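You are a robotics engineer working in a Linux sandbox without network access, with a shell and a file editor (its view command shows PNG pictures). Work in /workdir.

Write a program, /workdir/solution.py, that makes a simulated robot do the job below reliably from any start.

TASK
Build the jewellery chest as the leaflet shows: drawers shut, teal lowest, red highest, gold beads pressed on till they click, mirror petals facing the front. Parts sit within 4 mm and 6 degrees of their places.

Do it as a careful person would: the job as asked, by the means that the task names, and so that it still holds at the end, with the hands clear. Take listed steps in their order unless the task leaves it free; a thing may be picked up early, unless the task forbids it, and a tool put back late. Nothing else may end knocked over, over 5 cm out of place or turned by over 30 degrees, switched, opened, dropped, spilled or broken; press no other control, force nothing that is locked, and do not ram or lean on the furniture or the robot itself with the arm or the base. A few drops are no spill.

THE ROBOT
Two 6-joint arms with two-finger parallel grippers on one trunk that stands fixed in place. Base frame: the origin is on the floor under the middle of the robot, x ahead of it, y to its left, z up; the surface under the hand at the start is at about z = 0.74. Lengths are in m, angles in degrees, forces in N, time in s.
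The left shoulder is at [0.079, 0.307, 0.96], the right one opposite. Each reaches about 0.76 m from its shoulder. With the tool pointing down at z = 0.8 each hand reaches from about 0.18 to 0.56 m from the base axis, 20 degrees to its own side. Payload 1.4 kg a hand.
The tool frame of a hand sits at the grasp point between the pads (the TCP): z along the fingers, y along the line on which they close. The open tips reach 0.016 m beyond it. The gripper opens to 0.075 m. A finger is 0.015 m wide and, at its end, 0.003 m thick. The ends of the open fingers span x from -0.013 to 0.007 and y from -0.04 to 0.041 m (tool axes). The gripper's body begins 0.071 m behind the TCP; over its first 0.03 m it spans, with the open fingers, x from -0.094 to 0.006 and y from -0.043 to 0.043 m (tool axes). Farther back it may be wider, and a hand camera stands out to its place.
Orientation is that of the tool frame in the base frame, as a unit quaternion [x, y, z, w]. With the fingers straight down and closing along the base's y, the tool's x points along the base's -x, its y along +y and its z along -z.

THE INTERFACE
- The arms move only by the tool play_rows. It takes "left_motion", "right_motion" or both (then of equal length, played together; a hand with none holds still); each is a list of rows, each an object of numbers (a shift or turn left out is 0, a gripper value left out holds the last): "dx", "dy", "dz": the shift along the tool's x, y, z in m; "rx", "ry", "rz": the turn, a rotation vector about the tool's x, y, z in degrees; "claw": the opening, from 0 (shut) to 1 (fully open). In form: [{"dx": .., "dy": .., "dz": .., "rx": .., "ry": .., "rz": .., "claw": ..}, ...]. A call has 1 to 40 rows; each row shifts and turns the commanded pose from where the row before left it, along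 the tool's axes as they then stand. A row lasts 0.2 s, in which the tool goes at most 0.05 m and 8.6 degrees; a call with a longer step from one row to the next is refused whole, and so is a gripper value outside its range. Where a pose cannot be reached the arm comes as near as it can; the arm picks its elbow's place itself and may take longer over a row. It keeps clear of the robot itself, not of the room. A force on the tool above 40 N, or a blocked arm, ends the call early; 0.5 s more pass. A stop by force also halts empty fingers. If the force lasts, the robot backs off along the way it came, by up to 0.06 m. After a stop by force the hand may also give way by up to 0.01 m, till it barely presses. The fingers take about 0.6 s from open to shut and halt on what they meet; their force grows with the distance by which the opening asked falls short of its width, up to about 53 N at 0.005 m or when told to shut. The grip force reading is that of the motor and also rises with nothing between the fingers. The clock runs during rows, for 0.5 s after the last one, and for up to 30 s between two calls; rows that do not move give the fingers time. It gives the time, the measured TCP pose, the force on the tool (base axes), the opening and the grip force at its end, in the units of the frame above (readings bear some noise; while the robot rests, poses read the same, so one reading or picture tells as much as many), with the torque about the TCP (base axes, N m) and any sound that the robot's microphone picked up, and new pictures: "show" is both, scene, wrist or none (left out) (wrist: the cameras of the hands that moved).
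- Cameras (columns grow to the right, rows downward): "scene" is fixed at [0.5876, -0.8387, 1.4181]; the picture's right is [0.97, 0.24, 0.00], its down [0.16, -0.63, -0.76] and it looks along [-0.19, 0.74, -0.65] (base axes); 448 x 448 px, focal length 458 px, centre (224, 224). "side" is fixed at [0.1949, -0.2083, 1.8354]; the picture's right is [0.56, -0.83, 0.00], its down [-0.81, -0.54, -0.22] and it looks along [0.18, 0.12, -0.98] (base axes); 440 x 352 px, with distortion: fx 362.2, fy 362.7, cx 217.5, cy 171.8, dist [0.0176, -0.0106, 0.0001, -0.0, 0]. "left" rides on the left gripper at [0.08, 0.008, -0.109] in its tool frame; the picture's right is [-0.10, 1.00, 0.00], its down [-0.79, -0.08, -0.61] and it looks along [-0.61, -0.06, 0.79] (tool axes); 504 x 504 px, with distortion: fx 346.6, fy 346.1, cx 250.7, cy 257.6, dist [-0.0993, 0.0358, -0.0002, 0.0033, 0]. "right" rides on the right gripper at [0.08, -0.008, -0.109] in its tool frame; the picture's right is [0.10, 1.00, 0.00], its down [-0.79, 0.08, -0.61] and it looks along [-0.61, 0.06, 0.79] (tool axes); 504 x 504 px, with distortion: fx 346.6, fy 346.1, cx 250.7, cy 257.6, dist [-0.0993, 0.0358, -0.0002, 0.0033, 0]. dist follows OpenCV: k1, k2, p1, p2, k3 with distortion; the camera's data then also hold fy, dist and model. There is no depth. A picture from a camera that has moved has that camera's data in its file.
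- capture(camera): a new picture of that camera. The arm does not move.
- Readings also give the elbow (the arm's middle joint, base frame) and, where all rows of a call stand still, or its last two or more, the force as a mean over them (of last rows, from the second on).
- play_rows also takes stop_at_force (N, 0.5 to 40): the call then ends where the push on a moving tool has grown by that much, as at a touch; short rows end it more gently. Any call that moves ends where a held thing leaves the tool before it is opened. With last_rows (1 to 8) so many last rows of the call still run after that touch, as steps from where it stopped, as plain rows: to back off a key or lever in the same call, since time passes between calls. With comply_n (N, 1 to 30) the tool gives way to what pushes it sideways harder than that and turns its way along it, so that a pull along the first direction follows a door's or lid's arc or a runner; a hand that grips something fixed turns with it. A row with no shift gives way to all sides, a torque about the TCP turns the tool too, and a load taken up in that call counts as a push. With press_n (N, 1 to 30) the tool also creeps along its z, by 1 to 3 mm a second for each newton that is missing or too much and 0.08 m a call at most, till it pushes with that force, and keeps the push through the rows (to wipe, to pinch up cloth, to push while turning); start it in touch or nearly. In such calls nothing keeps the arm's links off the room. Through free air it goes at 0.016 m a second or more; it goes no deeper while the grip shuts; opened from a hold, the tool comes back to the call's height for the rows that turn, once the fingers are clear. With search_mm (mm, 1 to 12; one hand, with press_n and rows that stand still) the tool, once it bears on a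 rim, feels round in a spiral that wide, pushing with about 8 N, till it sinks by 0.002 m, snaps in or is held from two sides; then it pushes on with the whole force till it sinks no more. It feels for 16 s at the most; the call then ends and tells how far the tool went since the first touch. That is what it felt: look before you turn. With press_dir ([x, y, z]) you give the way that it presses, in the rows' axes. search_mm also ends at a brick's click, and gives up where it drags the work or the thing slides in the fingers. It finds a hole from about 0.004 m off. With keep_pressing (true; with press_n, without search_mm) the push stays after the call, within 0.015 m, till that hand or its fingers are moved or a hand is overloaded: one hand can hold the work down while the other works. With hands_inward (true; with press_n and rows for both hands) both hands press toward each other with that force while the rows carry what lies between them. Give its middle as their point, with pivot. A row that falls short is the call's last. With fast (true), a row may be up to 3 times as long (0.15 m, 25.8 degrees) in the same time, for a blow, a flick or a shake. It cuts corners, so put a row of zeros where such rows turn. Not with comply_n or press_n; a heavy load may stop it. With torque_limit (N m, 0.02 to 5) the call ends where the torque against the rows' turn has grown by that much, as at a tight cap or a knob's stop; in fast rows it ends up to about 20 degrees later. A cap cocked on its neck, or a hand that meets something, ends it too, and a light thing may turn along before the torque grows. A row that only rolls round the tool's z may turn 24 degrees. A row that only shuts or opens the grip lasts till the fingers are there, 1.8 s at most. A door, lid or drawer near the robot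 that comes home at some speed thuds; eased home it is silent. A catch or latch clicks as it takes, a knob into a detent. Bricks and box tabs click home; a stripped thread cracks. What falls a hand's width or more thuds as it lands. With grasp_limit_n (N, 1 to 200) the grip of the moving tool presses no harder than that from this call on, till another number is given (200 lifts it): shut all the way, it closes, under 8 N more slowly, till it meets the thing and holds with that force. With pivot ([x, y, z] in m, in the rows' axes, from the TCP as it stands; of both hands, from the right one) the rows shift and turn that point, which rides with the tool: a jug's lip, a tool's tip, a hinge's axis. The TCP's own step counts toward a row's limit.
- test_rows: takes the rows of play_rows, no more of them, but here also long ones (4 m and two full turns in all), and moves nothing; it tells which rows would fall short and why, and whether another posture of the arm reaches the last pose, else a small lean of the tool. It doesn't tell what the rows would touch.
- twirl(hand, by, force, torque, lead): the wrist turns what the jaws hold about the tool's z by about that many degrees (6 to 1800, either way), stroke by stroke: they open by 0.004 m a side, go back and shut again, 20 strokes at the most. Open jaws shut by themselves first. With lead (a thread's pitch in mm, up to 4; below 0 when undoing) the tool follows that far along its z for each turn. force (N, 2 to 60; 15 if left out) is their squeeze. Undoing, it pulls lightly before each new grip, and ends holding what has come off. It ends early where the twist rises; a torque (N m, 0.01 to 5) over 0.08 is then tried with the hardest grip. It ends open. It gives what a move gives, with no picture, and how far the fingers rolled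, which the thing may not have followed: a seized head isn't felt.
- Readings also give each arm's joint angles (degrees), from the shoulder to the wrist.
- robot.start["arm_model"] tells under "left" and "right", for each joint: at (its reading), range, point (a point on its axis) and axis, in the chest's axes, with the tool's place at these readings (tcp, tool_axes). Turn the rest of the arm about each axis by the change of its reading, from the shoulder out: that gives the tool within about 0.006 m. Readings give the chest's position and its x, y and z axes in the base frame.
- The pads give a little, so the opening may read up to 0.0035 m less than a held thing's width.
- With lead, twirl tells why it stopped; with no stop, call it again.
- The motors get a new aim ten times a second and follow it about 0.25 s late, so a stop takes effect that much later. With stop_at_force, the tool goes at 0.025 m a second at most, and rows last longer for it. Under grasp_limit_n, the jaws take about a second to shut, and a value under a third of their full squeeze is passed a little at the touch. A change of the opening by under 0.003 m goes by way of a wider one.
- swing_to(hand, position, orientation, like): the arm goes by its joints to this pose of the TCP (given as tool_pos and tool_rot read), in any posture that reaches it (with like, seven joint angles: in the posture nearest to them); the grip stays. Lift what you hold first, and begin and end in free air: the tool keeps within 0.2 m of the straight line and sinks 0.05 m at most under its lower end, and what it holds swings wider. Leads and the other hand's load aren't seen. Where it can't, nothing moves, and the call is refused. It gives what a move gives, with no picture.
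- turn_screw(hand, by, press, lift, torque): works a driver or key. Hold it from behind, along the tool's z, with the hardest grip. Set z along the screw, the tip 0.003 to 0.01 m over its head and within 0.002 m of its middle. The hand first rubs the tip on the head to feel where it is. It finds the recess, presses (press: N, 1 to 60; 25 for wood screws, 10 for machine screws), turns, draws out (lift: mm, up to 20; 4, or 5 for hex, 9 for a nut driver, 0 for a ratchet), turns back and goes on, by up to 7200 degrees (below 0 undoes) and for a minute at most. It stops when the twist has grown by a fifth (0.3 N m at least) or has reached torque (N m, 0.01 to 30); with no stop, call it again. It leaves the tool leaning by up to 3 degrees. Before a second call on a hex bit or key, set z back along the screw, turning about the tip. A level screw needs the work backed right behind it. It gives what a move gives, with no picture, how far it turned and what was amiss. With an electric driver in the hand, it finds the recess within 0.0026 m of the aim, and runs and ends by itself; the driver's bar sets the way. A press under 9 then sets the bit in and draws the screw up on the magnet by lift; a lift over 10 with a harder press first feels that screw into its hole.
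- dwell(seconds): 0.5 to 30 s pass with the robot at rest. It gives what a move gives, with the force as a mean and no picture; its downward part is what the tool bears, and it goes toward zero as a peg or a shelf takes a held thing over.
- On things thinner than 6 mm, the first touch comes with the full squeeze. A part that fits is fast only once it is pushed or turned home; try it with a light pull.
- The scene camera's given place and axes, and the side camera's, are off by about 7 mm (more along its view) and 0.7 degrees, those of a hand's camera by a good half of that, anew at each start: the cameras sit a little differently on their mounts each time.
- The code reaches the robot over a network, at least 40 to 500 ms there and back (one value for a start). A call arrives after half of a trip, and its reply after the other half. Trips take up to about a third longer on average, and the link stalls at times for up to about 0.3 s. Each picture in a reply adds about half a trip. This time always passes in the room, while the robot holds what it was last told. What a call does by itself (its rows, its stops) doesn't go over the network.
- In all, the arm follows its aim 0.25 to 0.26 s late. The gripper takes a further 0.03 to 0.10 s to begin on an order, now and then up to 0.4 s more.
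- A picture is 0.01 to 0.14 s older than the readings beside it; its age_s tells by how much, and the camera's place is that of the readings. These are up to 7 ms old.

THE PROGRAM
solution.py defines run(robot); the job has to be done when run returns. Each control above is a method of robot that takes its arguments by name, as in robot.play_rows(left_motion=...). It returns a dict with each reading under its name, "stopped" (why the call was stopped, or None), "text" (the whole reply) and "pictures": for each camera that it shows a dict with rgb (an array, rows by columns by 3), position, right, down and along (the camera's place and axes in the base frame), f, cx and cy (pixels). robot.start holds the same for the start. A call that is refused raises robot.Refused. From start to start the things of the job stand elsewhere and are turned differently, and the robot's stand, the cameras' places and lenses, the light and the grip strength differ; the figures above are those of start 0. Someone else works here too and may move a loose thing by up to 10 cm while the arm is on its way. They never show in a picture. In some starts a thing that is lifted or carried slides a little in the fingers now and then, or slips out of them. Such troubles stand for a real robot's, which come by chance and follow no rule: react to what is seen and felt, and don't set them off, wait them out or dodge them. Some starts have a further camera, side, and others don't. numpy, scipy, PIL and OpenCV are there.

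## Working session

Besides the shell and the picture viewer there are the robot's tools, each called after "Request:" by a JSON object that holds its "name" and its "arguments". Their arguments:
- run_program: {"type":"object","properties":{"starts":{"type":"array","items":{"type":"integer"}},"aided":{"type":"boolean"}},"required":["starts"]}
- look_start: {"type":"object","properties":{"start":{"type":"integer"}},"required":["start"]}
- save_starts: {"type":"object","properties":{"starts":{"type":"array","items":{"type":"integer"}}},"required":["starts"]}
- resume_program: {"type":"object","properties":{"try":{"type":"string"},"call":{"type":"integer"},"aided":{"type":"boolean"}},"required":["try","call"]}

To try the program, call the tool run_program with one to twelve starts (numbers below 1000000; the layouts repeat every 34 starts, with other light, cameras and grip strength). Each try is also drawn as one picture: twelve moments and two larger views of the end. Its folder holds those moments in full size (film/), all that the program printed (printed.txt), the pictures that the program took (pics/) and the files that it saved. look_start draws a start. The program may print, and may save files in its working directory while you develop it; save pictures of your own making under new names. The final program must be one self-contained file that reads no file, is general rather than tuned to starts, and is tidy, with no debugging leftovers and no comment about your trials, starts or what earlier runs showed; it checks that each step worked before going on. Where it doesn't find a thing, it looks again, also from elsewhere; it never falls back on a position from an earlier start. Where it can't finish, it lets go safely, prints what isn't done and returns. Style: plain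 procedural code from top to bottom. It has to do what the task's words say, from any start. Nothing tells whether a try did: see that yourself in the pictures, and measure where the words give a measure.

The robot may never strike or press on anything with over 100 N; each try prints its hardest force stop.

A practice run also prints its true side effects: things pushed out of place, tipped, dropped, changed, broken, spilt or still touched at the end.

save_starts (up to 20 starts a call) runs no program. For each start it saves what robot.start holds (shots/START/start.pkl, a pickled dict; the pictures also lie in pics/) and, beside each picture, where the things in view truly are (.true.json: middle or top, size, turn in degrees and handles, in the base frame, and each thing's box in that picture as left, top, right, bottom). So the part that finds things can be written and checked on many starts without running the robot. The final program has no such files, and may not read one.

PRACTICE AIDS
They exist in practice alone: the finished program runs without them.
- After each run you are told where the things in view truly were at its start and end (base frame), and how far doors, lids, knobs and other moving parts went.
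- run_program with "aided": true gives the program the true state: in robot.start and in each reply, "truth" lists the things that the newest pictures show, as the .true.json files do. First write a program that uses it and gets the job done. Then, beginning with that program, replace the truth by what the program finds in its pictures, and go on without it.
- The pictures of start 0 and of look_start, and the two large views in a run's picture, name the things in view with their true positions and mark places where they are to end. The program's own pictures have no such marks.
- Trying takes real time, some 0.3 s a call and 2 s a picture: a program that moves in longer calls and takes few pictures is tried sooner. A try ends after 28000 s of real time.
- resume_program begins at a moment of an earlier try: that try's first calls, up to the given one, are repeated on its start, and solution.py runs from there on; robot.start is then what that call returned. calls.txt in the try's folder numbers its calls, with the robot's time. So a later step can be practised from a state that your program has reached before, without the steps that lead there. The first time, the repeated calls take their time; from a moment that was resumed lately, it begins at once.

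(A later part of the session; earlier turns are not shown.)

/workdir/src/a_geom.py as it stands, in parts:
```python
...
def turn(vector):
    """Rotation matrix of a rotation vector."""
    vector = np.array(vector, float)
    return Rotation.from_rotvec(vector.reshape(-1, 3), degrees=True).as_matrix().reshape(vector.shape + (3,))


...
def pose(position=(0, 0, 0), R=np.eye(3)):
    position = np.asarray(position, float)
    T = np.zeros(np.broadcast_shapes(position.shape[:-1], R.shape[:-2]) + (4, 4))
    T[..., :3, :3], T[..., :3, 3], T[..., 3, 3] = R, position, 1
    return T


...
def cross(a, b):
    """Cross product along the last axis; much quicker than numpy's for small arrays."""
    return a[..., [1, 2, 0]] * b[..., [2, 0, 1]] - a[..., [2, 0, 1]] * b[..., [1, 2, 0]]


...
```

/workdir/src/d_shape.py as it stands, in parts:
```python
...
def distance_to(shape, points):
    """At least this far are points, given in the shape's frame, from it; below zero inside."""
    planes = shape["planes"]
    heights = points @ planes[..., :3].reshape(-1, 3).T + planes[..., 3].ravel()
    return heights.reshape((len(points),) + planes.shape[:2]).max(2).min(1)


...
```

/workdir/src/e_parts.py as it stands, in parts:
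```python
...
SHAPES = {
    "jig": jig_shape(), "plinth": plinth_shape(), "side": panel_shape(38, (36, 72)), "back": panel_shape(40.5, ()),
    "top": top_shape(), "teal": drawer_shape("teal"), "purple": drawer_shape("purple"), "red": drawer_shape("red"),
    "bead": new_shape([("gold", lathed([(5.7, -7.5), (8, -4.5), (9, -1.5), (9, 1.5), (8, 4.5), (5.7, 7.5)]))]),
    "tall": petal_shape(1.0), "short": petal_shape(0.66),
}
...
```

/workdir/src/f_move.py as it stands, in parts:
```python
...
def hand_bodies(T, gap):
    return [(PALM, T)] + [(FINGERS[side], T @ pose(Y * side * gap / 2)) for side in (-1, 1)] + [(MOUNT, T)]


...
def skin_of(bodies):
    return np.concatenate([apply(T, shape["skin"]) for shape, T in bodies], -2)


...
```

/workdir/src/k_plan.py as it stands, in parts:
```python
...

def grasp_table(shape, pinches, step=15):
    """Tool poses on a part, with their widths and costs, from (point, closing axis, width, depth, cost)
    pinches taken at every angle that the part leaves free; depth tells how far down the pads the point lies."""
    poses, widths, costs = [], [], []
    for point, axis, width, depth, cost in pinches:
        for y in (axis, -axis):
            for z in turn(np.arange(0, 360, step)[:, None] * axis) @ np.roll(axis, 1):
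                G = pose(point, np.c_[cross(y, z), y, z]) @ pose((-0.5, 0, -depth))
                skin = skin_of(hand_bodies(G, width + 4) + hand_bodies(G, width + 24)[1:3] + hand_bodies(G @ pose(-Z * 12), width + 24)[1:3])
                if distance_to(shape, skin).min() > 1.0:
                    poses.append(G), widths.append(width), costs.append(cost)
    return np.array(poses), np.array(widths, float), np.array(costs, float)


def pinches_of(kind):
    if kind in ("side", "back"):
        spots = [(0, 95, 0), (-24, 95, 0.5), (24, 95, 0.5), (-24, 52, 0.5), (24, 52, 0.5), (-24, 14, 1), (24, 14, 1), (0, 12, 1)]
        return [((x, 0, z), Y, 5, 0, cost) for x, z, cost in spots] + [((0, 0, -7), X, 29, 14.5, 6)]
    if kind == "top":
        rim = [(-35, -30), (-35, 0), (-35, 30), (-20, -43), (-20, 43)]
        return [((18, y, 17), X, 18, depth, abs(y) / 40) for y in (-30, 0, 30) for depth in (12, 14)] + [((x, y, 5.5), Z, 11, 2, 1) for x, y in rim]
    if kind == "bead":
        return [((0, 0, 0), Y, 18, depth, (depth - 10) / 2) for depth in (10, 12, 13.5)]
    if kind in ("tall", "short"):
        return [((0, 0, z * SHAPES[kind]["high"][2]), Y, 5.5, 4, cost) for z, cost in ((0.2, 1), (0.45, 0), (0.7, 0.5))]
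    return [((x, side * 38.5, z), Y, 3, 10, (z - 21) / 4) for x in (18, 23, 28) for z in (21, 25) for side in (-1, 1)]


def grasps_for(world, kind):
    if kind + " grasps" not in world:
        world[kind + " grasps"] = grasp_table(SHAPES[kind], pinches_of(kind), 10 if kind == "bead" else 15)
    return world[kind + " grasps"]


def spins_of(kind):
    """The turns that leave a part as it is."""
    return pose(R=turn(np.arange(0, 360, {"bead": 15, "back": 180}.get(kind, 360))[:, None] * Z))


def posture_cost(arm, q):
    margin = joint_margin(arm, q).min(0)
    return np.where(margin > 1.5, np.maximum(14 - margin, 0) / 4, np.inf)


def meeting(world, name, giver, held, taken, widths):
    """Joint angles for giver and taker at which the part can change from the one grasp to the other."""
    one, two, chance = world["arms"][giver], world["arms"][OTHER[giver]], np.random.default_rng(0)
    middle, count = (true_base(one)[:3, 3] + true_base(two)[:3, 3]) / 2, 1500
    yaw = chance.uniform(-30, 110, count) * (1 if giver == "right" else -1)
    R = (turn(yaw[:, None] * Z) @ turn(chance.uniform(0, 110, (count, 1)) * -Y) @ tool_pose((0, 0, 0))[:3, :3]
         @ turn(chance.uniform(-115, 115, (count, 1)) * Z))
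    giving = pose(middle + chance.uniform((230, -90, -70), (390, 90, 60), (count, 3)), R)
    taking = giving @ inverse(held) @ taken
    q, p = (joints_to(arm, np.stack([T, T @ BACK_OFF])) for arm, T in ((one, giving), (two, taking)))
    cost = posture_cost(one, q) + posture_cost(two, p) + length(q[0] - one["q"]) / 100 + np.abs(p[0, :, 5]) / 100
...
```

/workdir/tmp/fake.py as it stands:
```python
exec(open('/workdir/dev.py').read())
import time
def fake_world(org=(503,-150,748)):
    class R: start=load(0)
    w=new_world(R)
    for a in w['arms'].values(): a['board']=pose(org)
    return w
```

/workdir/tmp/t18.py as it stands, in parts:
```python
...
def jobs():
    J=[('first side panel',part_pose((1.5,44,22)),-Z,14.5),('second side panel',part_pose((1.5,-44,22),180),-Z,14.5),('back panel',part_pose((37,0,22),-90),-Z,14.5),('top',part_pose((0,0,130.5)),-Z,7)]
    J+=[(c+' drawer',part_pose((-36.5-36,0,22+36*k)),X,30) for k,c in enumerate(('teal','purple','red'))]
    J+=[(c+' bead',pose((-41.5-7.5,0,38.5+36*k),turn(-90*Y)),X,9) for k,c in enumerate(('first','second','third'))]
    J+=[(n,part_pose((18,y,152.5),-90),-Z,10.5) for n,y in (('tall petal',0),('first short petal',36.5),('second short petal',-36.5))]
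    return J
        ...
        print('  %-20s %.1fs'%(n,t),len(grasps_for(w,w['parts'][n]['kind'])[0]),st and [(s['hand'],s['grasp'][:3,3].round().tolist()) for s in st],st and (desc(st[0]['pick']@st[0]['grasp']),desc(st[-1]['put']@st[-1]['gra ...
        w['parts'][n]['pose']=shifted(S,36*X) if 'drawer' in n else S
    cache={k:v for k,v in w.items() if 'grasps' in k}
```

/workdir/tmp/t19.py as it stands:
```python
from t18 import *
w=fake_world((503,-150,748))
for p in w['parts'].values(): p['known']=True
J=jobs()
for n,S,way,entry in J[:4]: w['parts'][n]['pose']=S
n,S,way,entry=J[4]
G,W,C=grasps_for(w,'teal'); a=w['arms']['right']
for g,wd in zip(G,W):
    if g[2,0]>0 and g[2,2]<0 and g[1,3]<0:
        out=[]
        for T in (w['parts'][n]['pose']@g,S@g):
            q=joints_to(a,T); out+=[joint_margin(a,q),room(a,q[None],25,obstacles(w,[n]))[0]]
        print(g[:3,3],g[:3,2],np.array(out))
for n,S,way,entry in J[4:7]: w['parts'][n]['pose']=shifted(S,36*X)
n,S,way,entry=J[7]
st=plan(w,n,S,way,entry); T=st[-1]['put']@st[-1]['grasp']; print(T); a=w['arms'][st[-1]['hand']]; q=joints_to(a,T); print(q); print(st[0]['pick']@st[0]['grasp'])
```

```bash
cd /workdir/tmp && sed -i 's/if g\[2,0\]>0 and/if g[0,0]<0 and/' t19.py && python t19.py | head -40
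```

```text
[ 13.43 -38.5   29.91] [ 0.5   0.   -0.87] [ 35.73  12.8   54.76 -10.39]
[ 15.89 -38.5   30.79] [ 0.26  0.   -0.97] [ 52.79  13.58  58.19 -10.01]
[ 18.5 -38.5  31. ] [ 0.  0. -1.] [ 48.65  14.86  34.53 -14.94]
[ 21.07 -38.5   30.53] [-0.26  0.   -0.97] [ 26.88  13.63   7.83 -21.51]
[ 11.28 -38.5   32.42] [ 0.71  0.   -0.71] [20.82 16.59 38.84 -1.05]
[ 13.43 -38.5   33.91] [ 0.5   0.   -0.87] [35.94 16.8  55.02 -8.15]
[ 15.89 -38.5   34.79] [ 0.26  0.   -0.97] [53.03 17.58 57.44 -8.83]
[ 18.5 -38.5  35. ] [ 0.  0. -1.] [ 47.93  18.86  33.85 -13.66]
[ 21.07 -38.5   34.53] [-0.26  0.   -0.97] [ 26.27  17.63   7.18 -21.51]
[ 23.43 -38.5   33.41] [-0.5   0.   -0.87] [  3.12   5.21 -44.77  -5.44]
[ 16.28 -38.5   28.42] [ 0.71  0.   -0.71] [21.85 12.59 39.83 -3.95]
[ 18.43 -38.5   29.91] [ 0.5   0.   -0.87] [36.93 12.8  56.04 -7.89]
[ 20.89 -38.5   30.79] [ 0.26  0.   -0.97] [ 54.12  13.58  57.59 -10.73]
[ 23.5 -38.5  31. ] [ 0.  0. -1.] [ 47.97  14.86  33.62 -17.66]
[ 26.07 -38.5   30.53] [-0.26  0.   -0.97] [ 25.92  13.63   5.96 -21.51]
[ 16.28 -38.5   32.42] [ 0.71  0.   -0.71] [21.96 16.59 40.   -4.59]
[ 18.43 -38.5   33.91] [ 0.5   0.   -0.87] [ 37.14  16.8   56.3  -10.65]
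[ 20.89 -38.5   34.79] [ 0.26  0.   -0.97] [ 54.35  17.58  56.84 -10.13]
[ 23.5 -38.5  35. ] [ 0.  0. -1.] [ 47.25  18.86  32.95 -13.66]
[ 26.07 -38.5   34.53] [-0.26  0.   -0.97] [ 25.31  17.63   5.29 -21.51]
[ 28.43 -38.5   33.41] [-0.5   0.   -0.87] [  1.54   6.91 -48.78  -5.35]
[ 21.28 -38.5   28.42] [ 0.71  0.   -0.71] [23.   12.59 41.   -3.95]
[ 23.43 -38.5   29.91] [ 0.5   0.   -0.87] [38.14 12.8  57.33 -7.09]
[ 25.89 -38.5   30.79] [ 0.26  0.   -0.97] [ 55.46  13.58  56.96 -10.58]
[ 28.5 -38.5  31. ] [ 0.  0. -1.] [ 47.27  14.86  32.68 -17.66]
[ 31.07 -38.5   30.53] [-0.26  0.   -0.97] [ 24.94  13.63   3.83 -21.5 ]
[ 21.28 -38.5   32.42] [ 0.71  0.   -0.71] [23.1  16.58 41.17 -4.71]
[ 23.43 -38.5   33.91] [ 0.5   0.   -0.87] [38.35 16.8  57.59 -8.85]
[ 25.89 -38.5   34.79] [ 0.26  0.   -0.97] [ 55.69  17.58  56.22 -10.58]
[ 28.5 -38.5  35. ] [ 0.  0. -1.] [ 46.56  18.86  32.01 -13.66]
[ 31.07 -38.5   34.53] [-0.26  0.   -0.97] [ 24.33  17.63   3.13 -21.5 ]
[[ -0.5    0.     0.87 -59.14]
 [  0.     1.     0.     0.  ]
 [ -0.87   0.    -0.5   44.93]
 [  0.     0.     0.     1.  ]]
[ 29.79  28.99  53.17 -49.34 -25.61  15.99]
[[   0.61    0.71    0.35 -112.55]
 [   0.61   -0.71    0.35 -269.55]
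 [   0.5     0.     -0.87   17.64]
 [   0.      0.      0.      1.  ]]
```

```bash
cd /workdir && head -12 runs/012*/calls.txt | cut -c1-150; python - <<'E'
p='/workdir/src/k_plan.py'; s=open(p).read()
a=s.index('def grasp_table'); b=s.index('def posture_cost')
s=s[:a]+'''def pinches_of(kind):
    """Places to pinch a part: point, closing axis, width, the spot (x, z) of the pads that meets the point, cost."""
    if kind in ("side", "back"):
        spots = [(0, 95, 0), (-24, 95, 0.5), (24, 95, 0.5), (-24, 52, 0.5), (24, 52, 0.5), (-24, 14, 1), (24, 14, 1), (0, 12, 1)]
        tabs = [((0, 0, 112), X, 29, (x, 8), 9) for x in (4.5, 5.5, 6.5)] + [((0, 0, -7), X, 29, (0.5, 14.5), 9)]
        return [((x, 0, z), Y, 5, (0.5, 0), cost) for x, z, cost in spots] + tabs
    if kind == "top":
        rim = [(-35, -30), (-35, 0), (-35, 30), (-20, -43), (-20, 43)]
        return ([((18, y, 17), X, 18, (0.5, depth), abs(y) / 40) for y in (-30, 0, 30) for depth in (11, 13)]
                + [((x, y, 5.5), Z, 11, (0.5, 2), 1 + abs(y) / 40) for x, y in rim])
    if kind == "bead":
        return [((0, 0, 0), Y, 18, (0.5, depth), (depth - 10) / 2) for depth in (10, 12)]
    if kind in ("tall", "short"):
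        height = SHAPES[kind]["high"][2]
        return ([((0, 0, z * height), Y, 5.5, (0.5, 4), cost) for z, cost in ((0.2, 1), (0.45, 0), (0.7, 0.5))]
                + [((0, 0, z * height), X, width * height, (0.5, 8), cost) for z, width, cost in ((0.29, 0.617, 9), (0.52, 0.585, 10))])
    return [((-9.5, 0, 16.5), Y, 6, (1, 12), 0)] + [((18, side * 38.5, 24), Y, 3, (0.5, 10), 4) for side in (-1, 1)]


def grasps_for(world, kind):
    """Tool poses on a part, with their widths and costs: its pinches at every angle that it leaves free."""
    if kind + " grasps" not in world:
        grasps, step = [], 5 if kind in ("bead", "teal", "purple", "red") else 15
        for point, axis, width, (x, z), cost in pinches_of(kind):
            for y in (axis, -axis):
                for along in turn(np.arange(0, 360, step)[:, None] * axis) @ np.roll(axis, 1):
                    G = pose(point, np.c_[cross(y, along), y, along]) @ pose((-x, 0, -z))
                    hands = hand_bodies(G, width + 5) + hand_bodies(G, width + 26)[1:3] + hand_bodies(G @ pose(-Z * 12), width + 26)[1:3]
                    if (step > 5 or along[2] < -0.45) and distance_to(SHAPES[kind], skin_of(hands)).min() > 0.8:
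                        grasps.append((G, width, cost))
        world[kind + " grasps"] = [np.array(column, float) for column in zip(*grasps)]
    return world[kind + " grasps"]


def spins_of(kind):
    """The turns that leave a part as it is."""
    return pose(R=turn(np.arange(0, 360, {"bead": 20, "back": 180}.get(kind, 360))[:, None] * Z))


'''+s[b:]
open(p,'w').write(s)
E
cd tmp; sed -i "s/-36.5-36,0,22+36\*k)),X,30)/-36.5-38.5,0,22+36*k)),X,28)/; s/shifted(S,36\*X)/shifted(S,38.5*X)/; s/(('tall petal',0),('first short petal',36.5),('second short petal',-36.5))/(('first short petal',-36.5),('second short petal',36.5),('tall petal',0))/" t18.py; python t18.py "(503,-150)" "(553,100)" "(573,-150)" "(433,-150)" "(523,0)"
```

```text
1 1.0 s swing_to
2 1.9 s swing_to
3 5.7 s play_rows
4 8.6 s play_rows
5 8.7 s capture
6 11.7 s play_rows
7 11.7 s capture
8 15.8 s play_rows
9 15.9 s capture
10 20.1 s play_rows
11 20.2 s capture
12 24.2 s play_rows
(503, -150)
  first side panel     1.8s 196 [('right', [0.0, 0.0, 95.0])] ('(z 0.5 0.0 -0.9)', '(z 0.5 0.0 -0.9)', 51)
  second side panel    0.6s 196 [('left', [-24.0, 0.0, 95.0]), ('right', [24.0, 0.0, 95.0])] ('(z 0.7 0.0 -0.7)', '(z 1.0 -0.0 -0.3)', 23)
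  back panel           2.4s 302 [('right', [24.0, 0.0, 95.0])] ('(z 0.9 0.0 -0.5)', '(z -0.0 0.9 -0.5)', 28)
  top                  1.2s 148 [('left', [18.0, -0.0, 28.0]), ('right', [-36.0, 1.0, 6.0])] ('(z 0.0 -0.0 -1.0)', '(z 0.9 -0.5 0.0)', 5)
  teal drawer          0.9s 56 None None
  purple drawer        0.6s 56 [('right', [12.0, -38.0, 32.0])] ('(z 0.6 0.0 -0.8)', '(z 0.6 0.0 -0.8)', 46)
  red drawer           0.5s 56 [('right', [12.0, -38.0, 32.0])] ('(z 0.6 0.0 -0.8)', '(z 0.6 0.0 -0.8)', 50)
  first bead           1.3s 100 [('right', [6.0, 0.0, 10.0])] ('(z 0.4 0.3 -0.9)', '(z 0.9 0.0 -0.5)', 32)
  second bead          3.5s 100 [('right', [-5.0, 0.0, 11.0])] ('(z 0.3 0.2 -0.9)', '(z 0.9 -0.1 -0.3)', 29)
  third bead           3.1s 100 [('right', [4.0, 0.0, 11.0])] ('(z -0.0 -0.3 -1.0)', '(z 1.0 -0.2 -0.2)', 22)
  first short petal    0.6s 240 [('right', [0.0, -4.0, 31.0])] ('(z 0.0 0.5 -0.9)', '(z 0.5 0.0 -0.9)', 47)
  second short petal   0.4s 240 [('right', [0.0, -4.0, 31.0])] ('(z 0.0 0.5 -0.9)', '(z 0.5 0.0 -0.9)', 38)
  tall petal           1.1s 240 [('left', [-1.0, 0.0, 52.0]), ('right', [4.0, 0.0, 13.0]), ('left', [-4.0, 0.0, 50.0])] ('(z 0.3 0.0 -1.0)', '(z 0.0 -1.0 -0.3)', 24)
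(553, 100)
  first side panel     0.3s 196 [('left', [0.0, 0.0, 95.0])] ('(z 0.5 0.0 -0.9)', '(z 0.5 0.0 -0.9)', 39)
  second side panel    0.4s 196 [('left', [-24.0, 0.0, 95.0]), ('right', [24.0, 0.0, 95.0])] ('(z 0.7 0.0 -0.7)', '(z 1.0 -0.0 -0.3)', 42)
  back panel           1.1s 302 [('left', [24.0, 0.0, 95.0]), ('right', [-24.0, 0.0, 52.0]), ('left', [0.0, 1.0, 122.0])] ('(z 0.5 0.0 -0.9)', '(z 0.7 0.0 -0.7)', 42)
  top                  0.3s 148 [('left', [18.0, -0.0, 28.0]), ('right', [-37.0, 0.0, 6.0])] ('(z 0.0 -0.0 -1.0)', '(z 1.0 0.0 0.0)', 28)
  teal drawer          0.2s 56 None None
  purple drawer        0.1s 56 [('left', [12.0, 38.0, 32.0])] ('(z 0.6 0.0 -0.8)', '(z 0.6 0.0 -0.8)', 63)
  red drawer           0.1s 56 [('right', [12.0, -38.0, 32.0])] ('(z 0.6 0.0 -0.8)', '(z 0.6 0.0 -0.8)', 26)
  first bead           1.2s 100 [('right', [6.0, 0.0, 10.0])] ('(z 0.1 0.5 -0.9)', '(z 0.9 0.0 -0.5)', 43)
  second bead          6.4s 100 [('right', [0.0, 0.0, 10.0])] ('(z -0.0 0.0 -1.0)', '(z 1.0 0.0 -0.0)', 18)
  third bead           6.6s 100 None None
  first short petal    0.5s 240 None None
  second short petal   0.4s 240 [('left', [0.0, -4.0, 31.0])] ('(z 0.0 0.5 -0.9)', '(z 0.5 0.0 -0.9)', 21)
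  tall petal           0.4s 240 None None
(573, -150)
  first side panel     0.2s 196 [('right', [0.0, 0.0, 95.0])] ('(z 0.7 0.0 -0.7)', '(z 0.7 0.0 -0.7)', 50)
  second side panel    0.4s 196 [('left', [-24.0, 0.0, 95.0]), ('right', [24.0, 0.0, 95.0])] ('(z 0.7 0.0 -0.7)', '(z 1.0 -0.0 -0.3)', 31)
  back panel           1.3s 302 [('right', [-24.0, 0.0, 95.0]), ('left', [24.0, 0.0, 52.0]), ('right', [0.0, 1.0, 122.0])] ('(z 0.9 0.0 -0.5)', '(z 0.7 0.0 -0.7)', 42)
  top                  0.3s 148 [('left', [18.0, -0.0, 28.0]), ('right', [-36.0, 1.0, 6.0])] ('(z 0.0 -0.0 -1.0)', '(z 0.9 -0.5 0.0)', 15)
  teal drawer          0.2s 56 None None
  purple drawer        0.1s 56 [('right', [12.0, -38.0, 32.0])] ('(z 0.6 0.0 -0.8)', '(z 0.6 0.0 -0.8)', 63)
  red drawer           0.1s 56 [('right', [12.0, -38.0, 32.0])] ('(z 0.6 0.0 -0.8)', '(z 0.6 0.0 -0.8)', 67)
  first bead           1.0s 100 [('right', [6.0, 0.0, 10.0])] ('(z 0.1 -0.5 -0.9)', '(z 0.9 0.0 -0.5)', 46)
  second bead          2.7s 100 [('right', [-4.0, 0.0, 11.0])] ('(z -0.0 -0.3 -1.0)', '(z 1.0 0.0 -0.3)', 21)
  third bead           3.8s 100 [('right', [-2.0, 0.0, 10.0])] ('(z 0.1 0.1 -1.0)', '(z 1.0 -0.1 -0.2)', 18)
  first short petal    0.4s 240 [('right', [0.0, -4.0, 31.0])] ('(z 0.0 0.5 -0.9)', '(z 0.5 0.0 -0.9)', 19)
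  second short petal   0.3s 240 [('right', [0.0, -5.0, 30.0])] ('(z 0.0 0.7 -0.7)', '(z 0.7 0.0 -0.7)', 39)
  tall petal           0.4s 240 None None
(433, -150)
  first side panel     0.2s 196 [('right', [0.0, 0.0, 95.0])] ('(z 0.3 0.0 -1.0)', '(z 0.3 0.0 -1.0)', 42)
  second side panel    0.6s 196 [('left', [-24.0, 0.0, 95.0]), ('right', [24.0, 0.0, 95.0])] ('(z 0.9 0.0 -0.5)', '(z 0.9 -0.0 -0.5)', 22)
  back panel           1.1s 302 [('right', [0.0, 0.0, 95.0])] ('(z 0.7 0.0 -0.7)', '(z -0.0 0.7 -0.7)', 40)
  top                  0.8s 148 [('left', [18.0, 3.0, 30.0]), ('right', [-19.0, -44.0, 6.0]), ('left', [-37.0, 0.0, 6.0])] ('(z 0.2 -0.1 -1.0)', '(z 1.0 0.0 0.0)', 13)
  teal drawer          0.7s 56 None None
  purple drawer        0.5s 56 [('right', [12.0, 38.0, 32.0])] ('(z 0.6 0.0 -0.8)', '(z 0.6 0.0 -0.8)', 42)
  red drawer           0.4s 56 [('right', [12.0, 38.0, 32.0])] ('(z 0.6 0.0 -0.8)', '(z 0.6 0.0 -0.8)', 46)
  first bead           1.5s 100 [('right', [7.0, 0.0, 10.0])] ('(z 0.1 -0.6 -0.8)', '(z 0.8 -0.2 -0.5)', 31)
  second bead          2.5s 100 [('right', [6.0, 0.0, 11.0])] ('(z -0.1 -0.4 -0.9)', '(z 0.9 -0.3 -0.3)', 27)
  third bead           2.4s 100 [('right', [5.0, 0.0, 11.0])] ('(z -0.1 -0.3 -0.9)', '(z 0.9 -0.1 -0.3)', 20)
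  first short petal    0.4s 240 [('left', [-3.0, 0.0, 34.0])] ('(z 0.9 0.0 -0.5)', '(z 0.0 -0.9 -0.5)', 22)
  second short petal   0.4s 240 [('left', [-2.0, 0.0, 24.0])] ('(z 0.7 0.0 -0.7)', '(z 0.0 -0.7 -0.7)', 20)
  tall petal           0.4s 240 [('left', [-3.0, 0.0, 51.0])] ('(z 0.9 0.0 -0.5)', '(z 0.0 -0.9 -0.5)', 30)
(523, 0)
  first side panel     0.2s 196 [('left', [0.0, 0.0, 95.0])] ('(z 0.5 0.0 -0.9)', '(z 0.5 0.0 -0.9)', 31)
  second side panel    0.4s 196 [('left', [-24.0, 0.0, 95.0]), ('right', [24.0, 0.0, 95.0])] ('(z 0.7 0.0 -0.7)', '(z 1.0 -0.0 -0.3)', 40)
  back panel           0.8s 302 [('left', [24.0, 0.0, 95.0])] ('(z 0.9 0.0 -0.5)', '(z 0.0 -0.9 -0.5)', 16)
  top                  0.2s 148 [('left', [18.0, -0.0, 28.0]), ('right', [-37.0, 1.0, 6.0])] ('(z 0.0 -0.0 -1.0)', '(z 1.0 -0.3 0.0)', 19)
  teal drawer          0.3s 56 None None
  purple drawer        0.2s 56 [('right', [12.0, -38.0, 32.0])] ('(z 0.6 0.0 -0.8)', '(z 0.6 0.0 -0.8)', 64)
  red drawer           0.1s 56 [('right', [12.0, -38.0, 32.0])] ('(z 0.6 0.0 -0.8)', '(z 0.6 0.0 -0.8)', 62)
  first bead           1.2s 100 [('right', [-6.0, 0.0, 10.0])] ('(z 0.3 -0.4 -0.9)', '(z 0.9 0.0 -0.5)', 49)
  second bead          5.5s 100 [('right', [-2.0, 0.0, 10.0])] ('(z 0.0 -0.2 -1.0)', '(z 1.0 -0.2 -0.1)', 24)
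  third bead           5.3s 100 [('right', [1.0, 0.0, 10.0])] ('(z 0.0 -0.1 -1.0)', '(z 1.0 0.0 -0.1)', 18)
  first short petal    0.4s 240 None None
  second short petal   0.3s 240 None None
  tall petal           0.3s 240 [('left', [-3.0, 0.0, 51.0])] ('(z 0.9 0.0 -0.5)', '(z 0.0 -0.9 -0.5)', 16)
```

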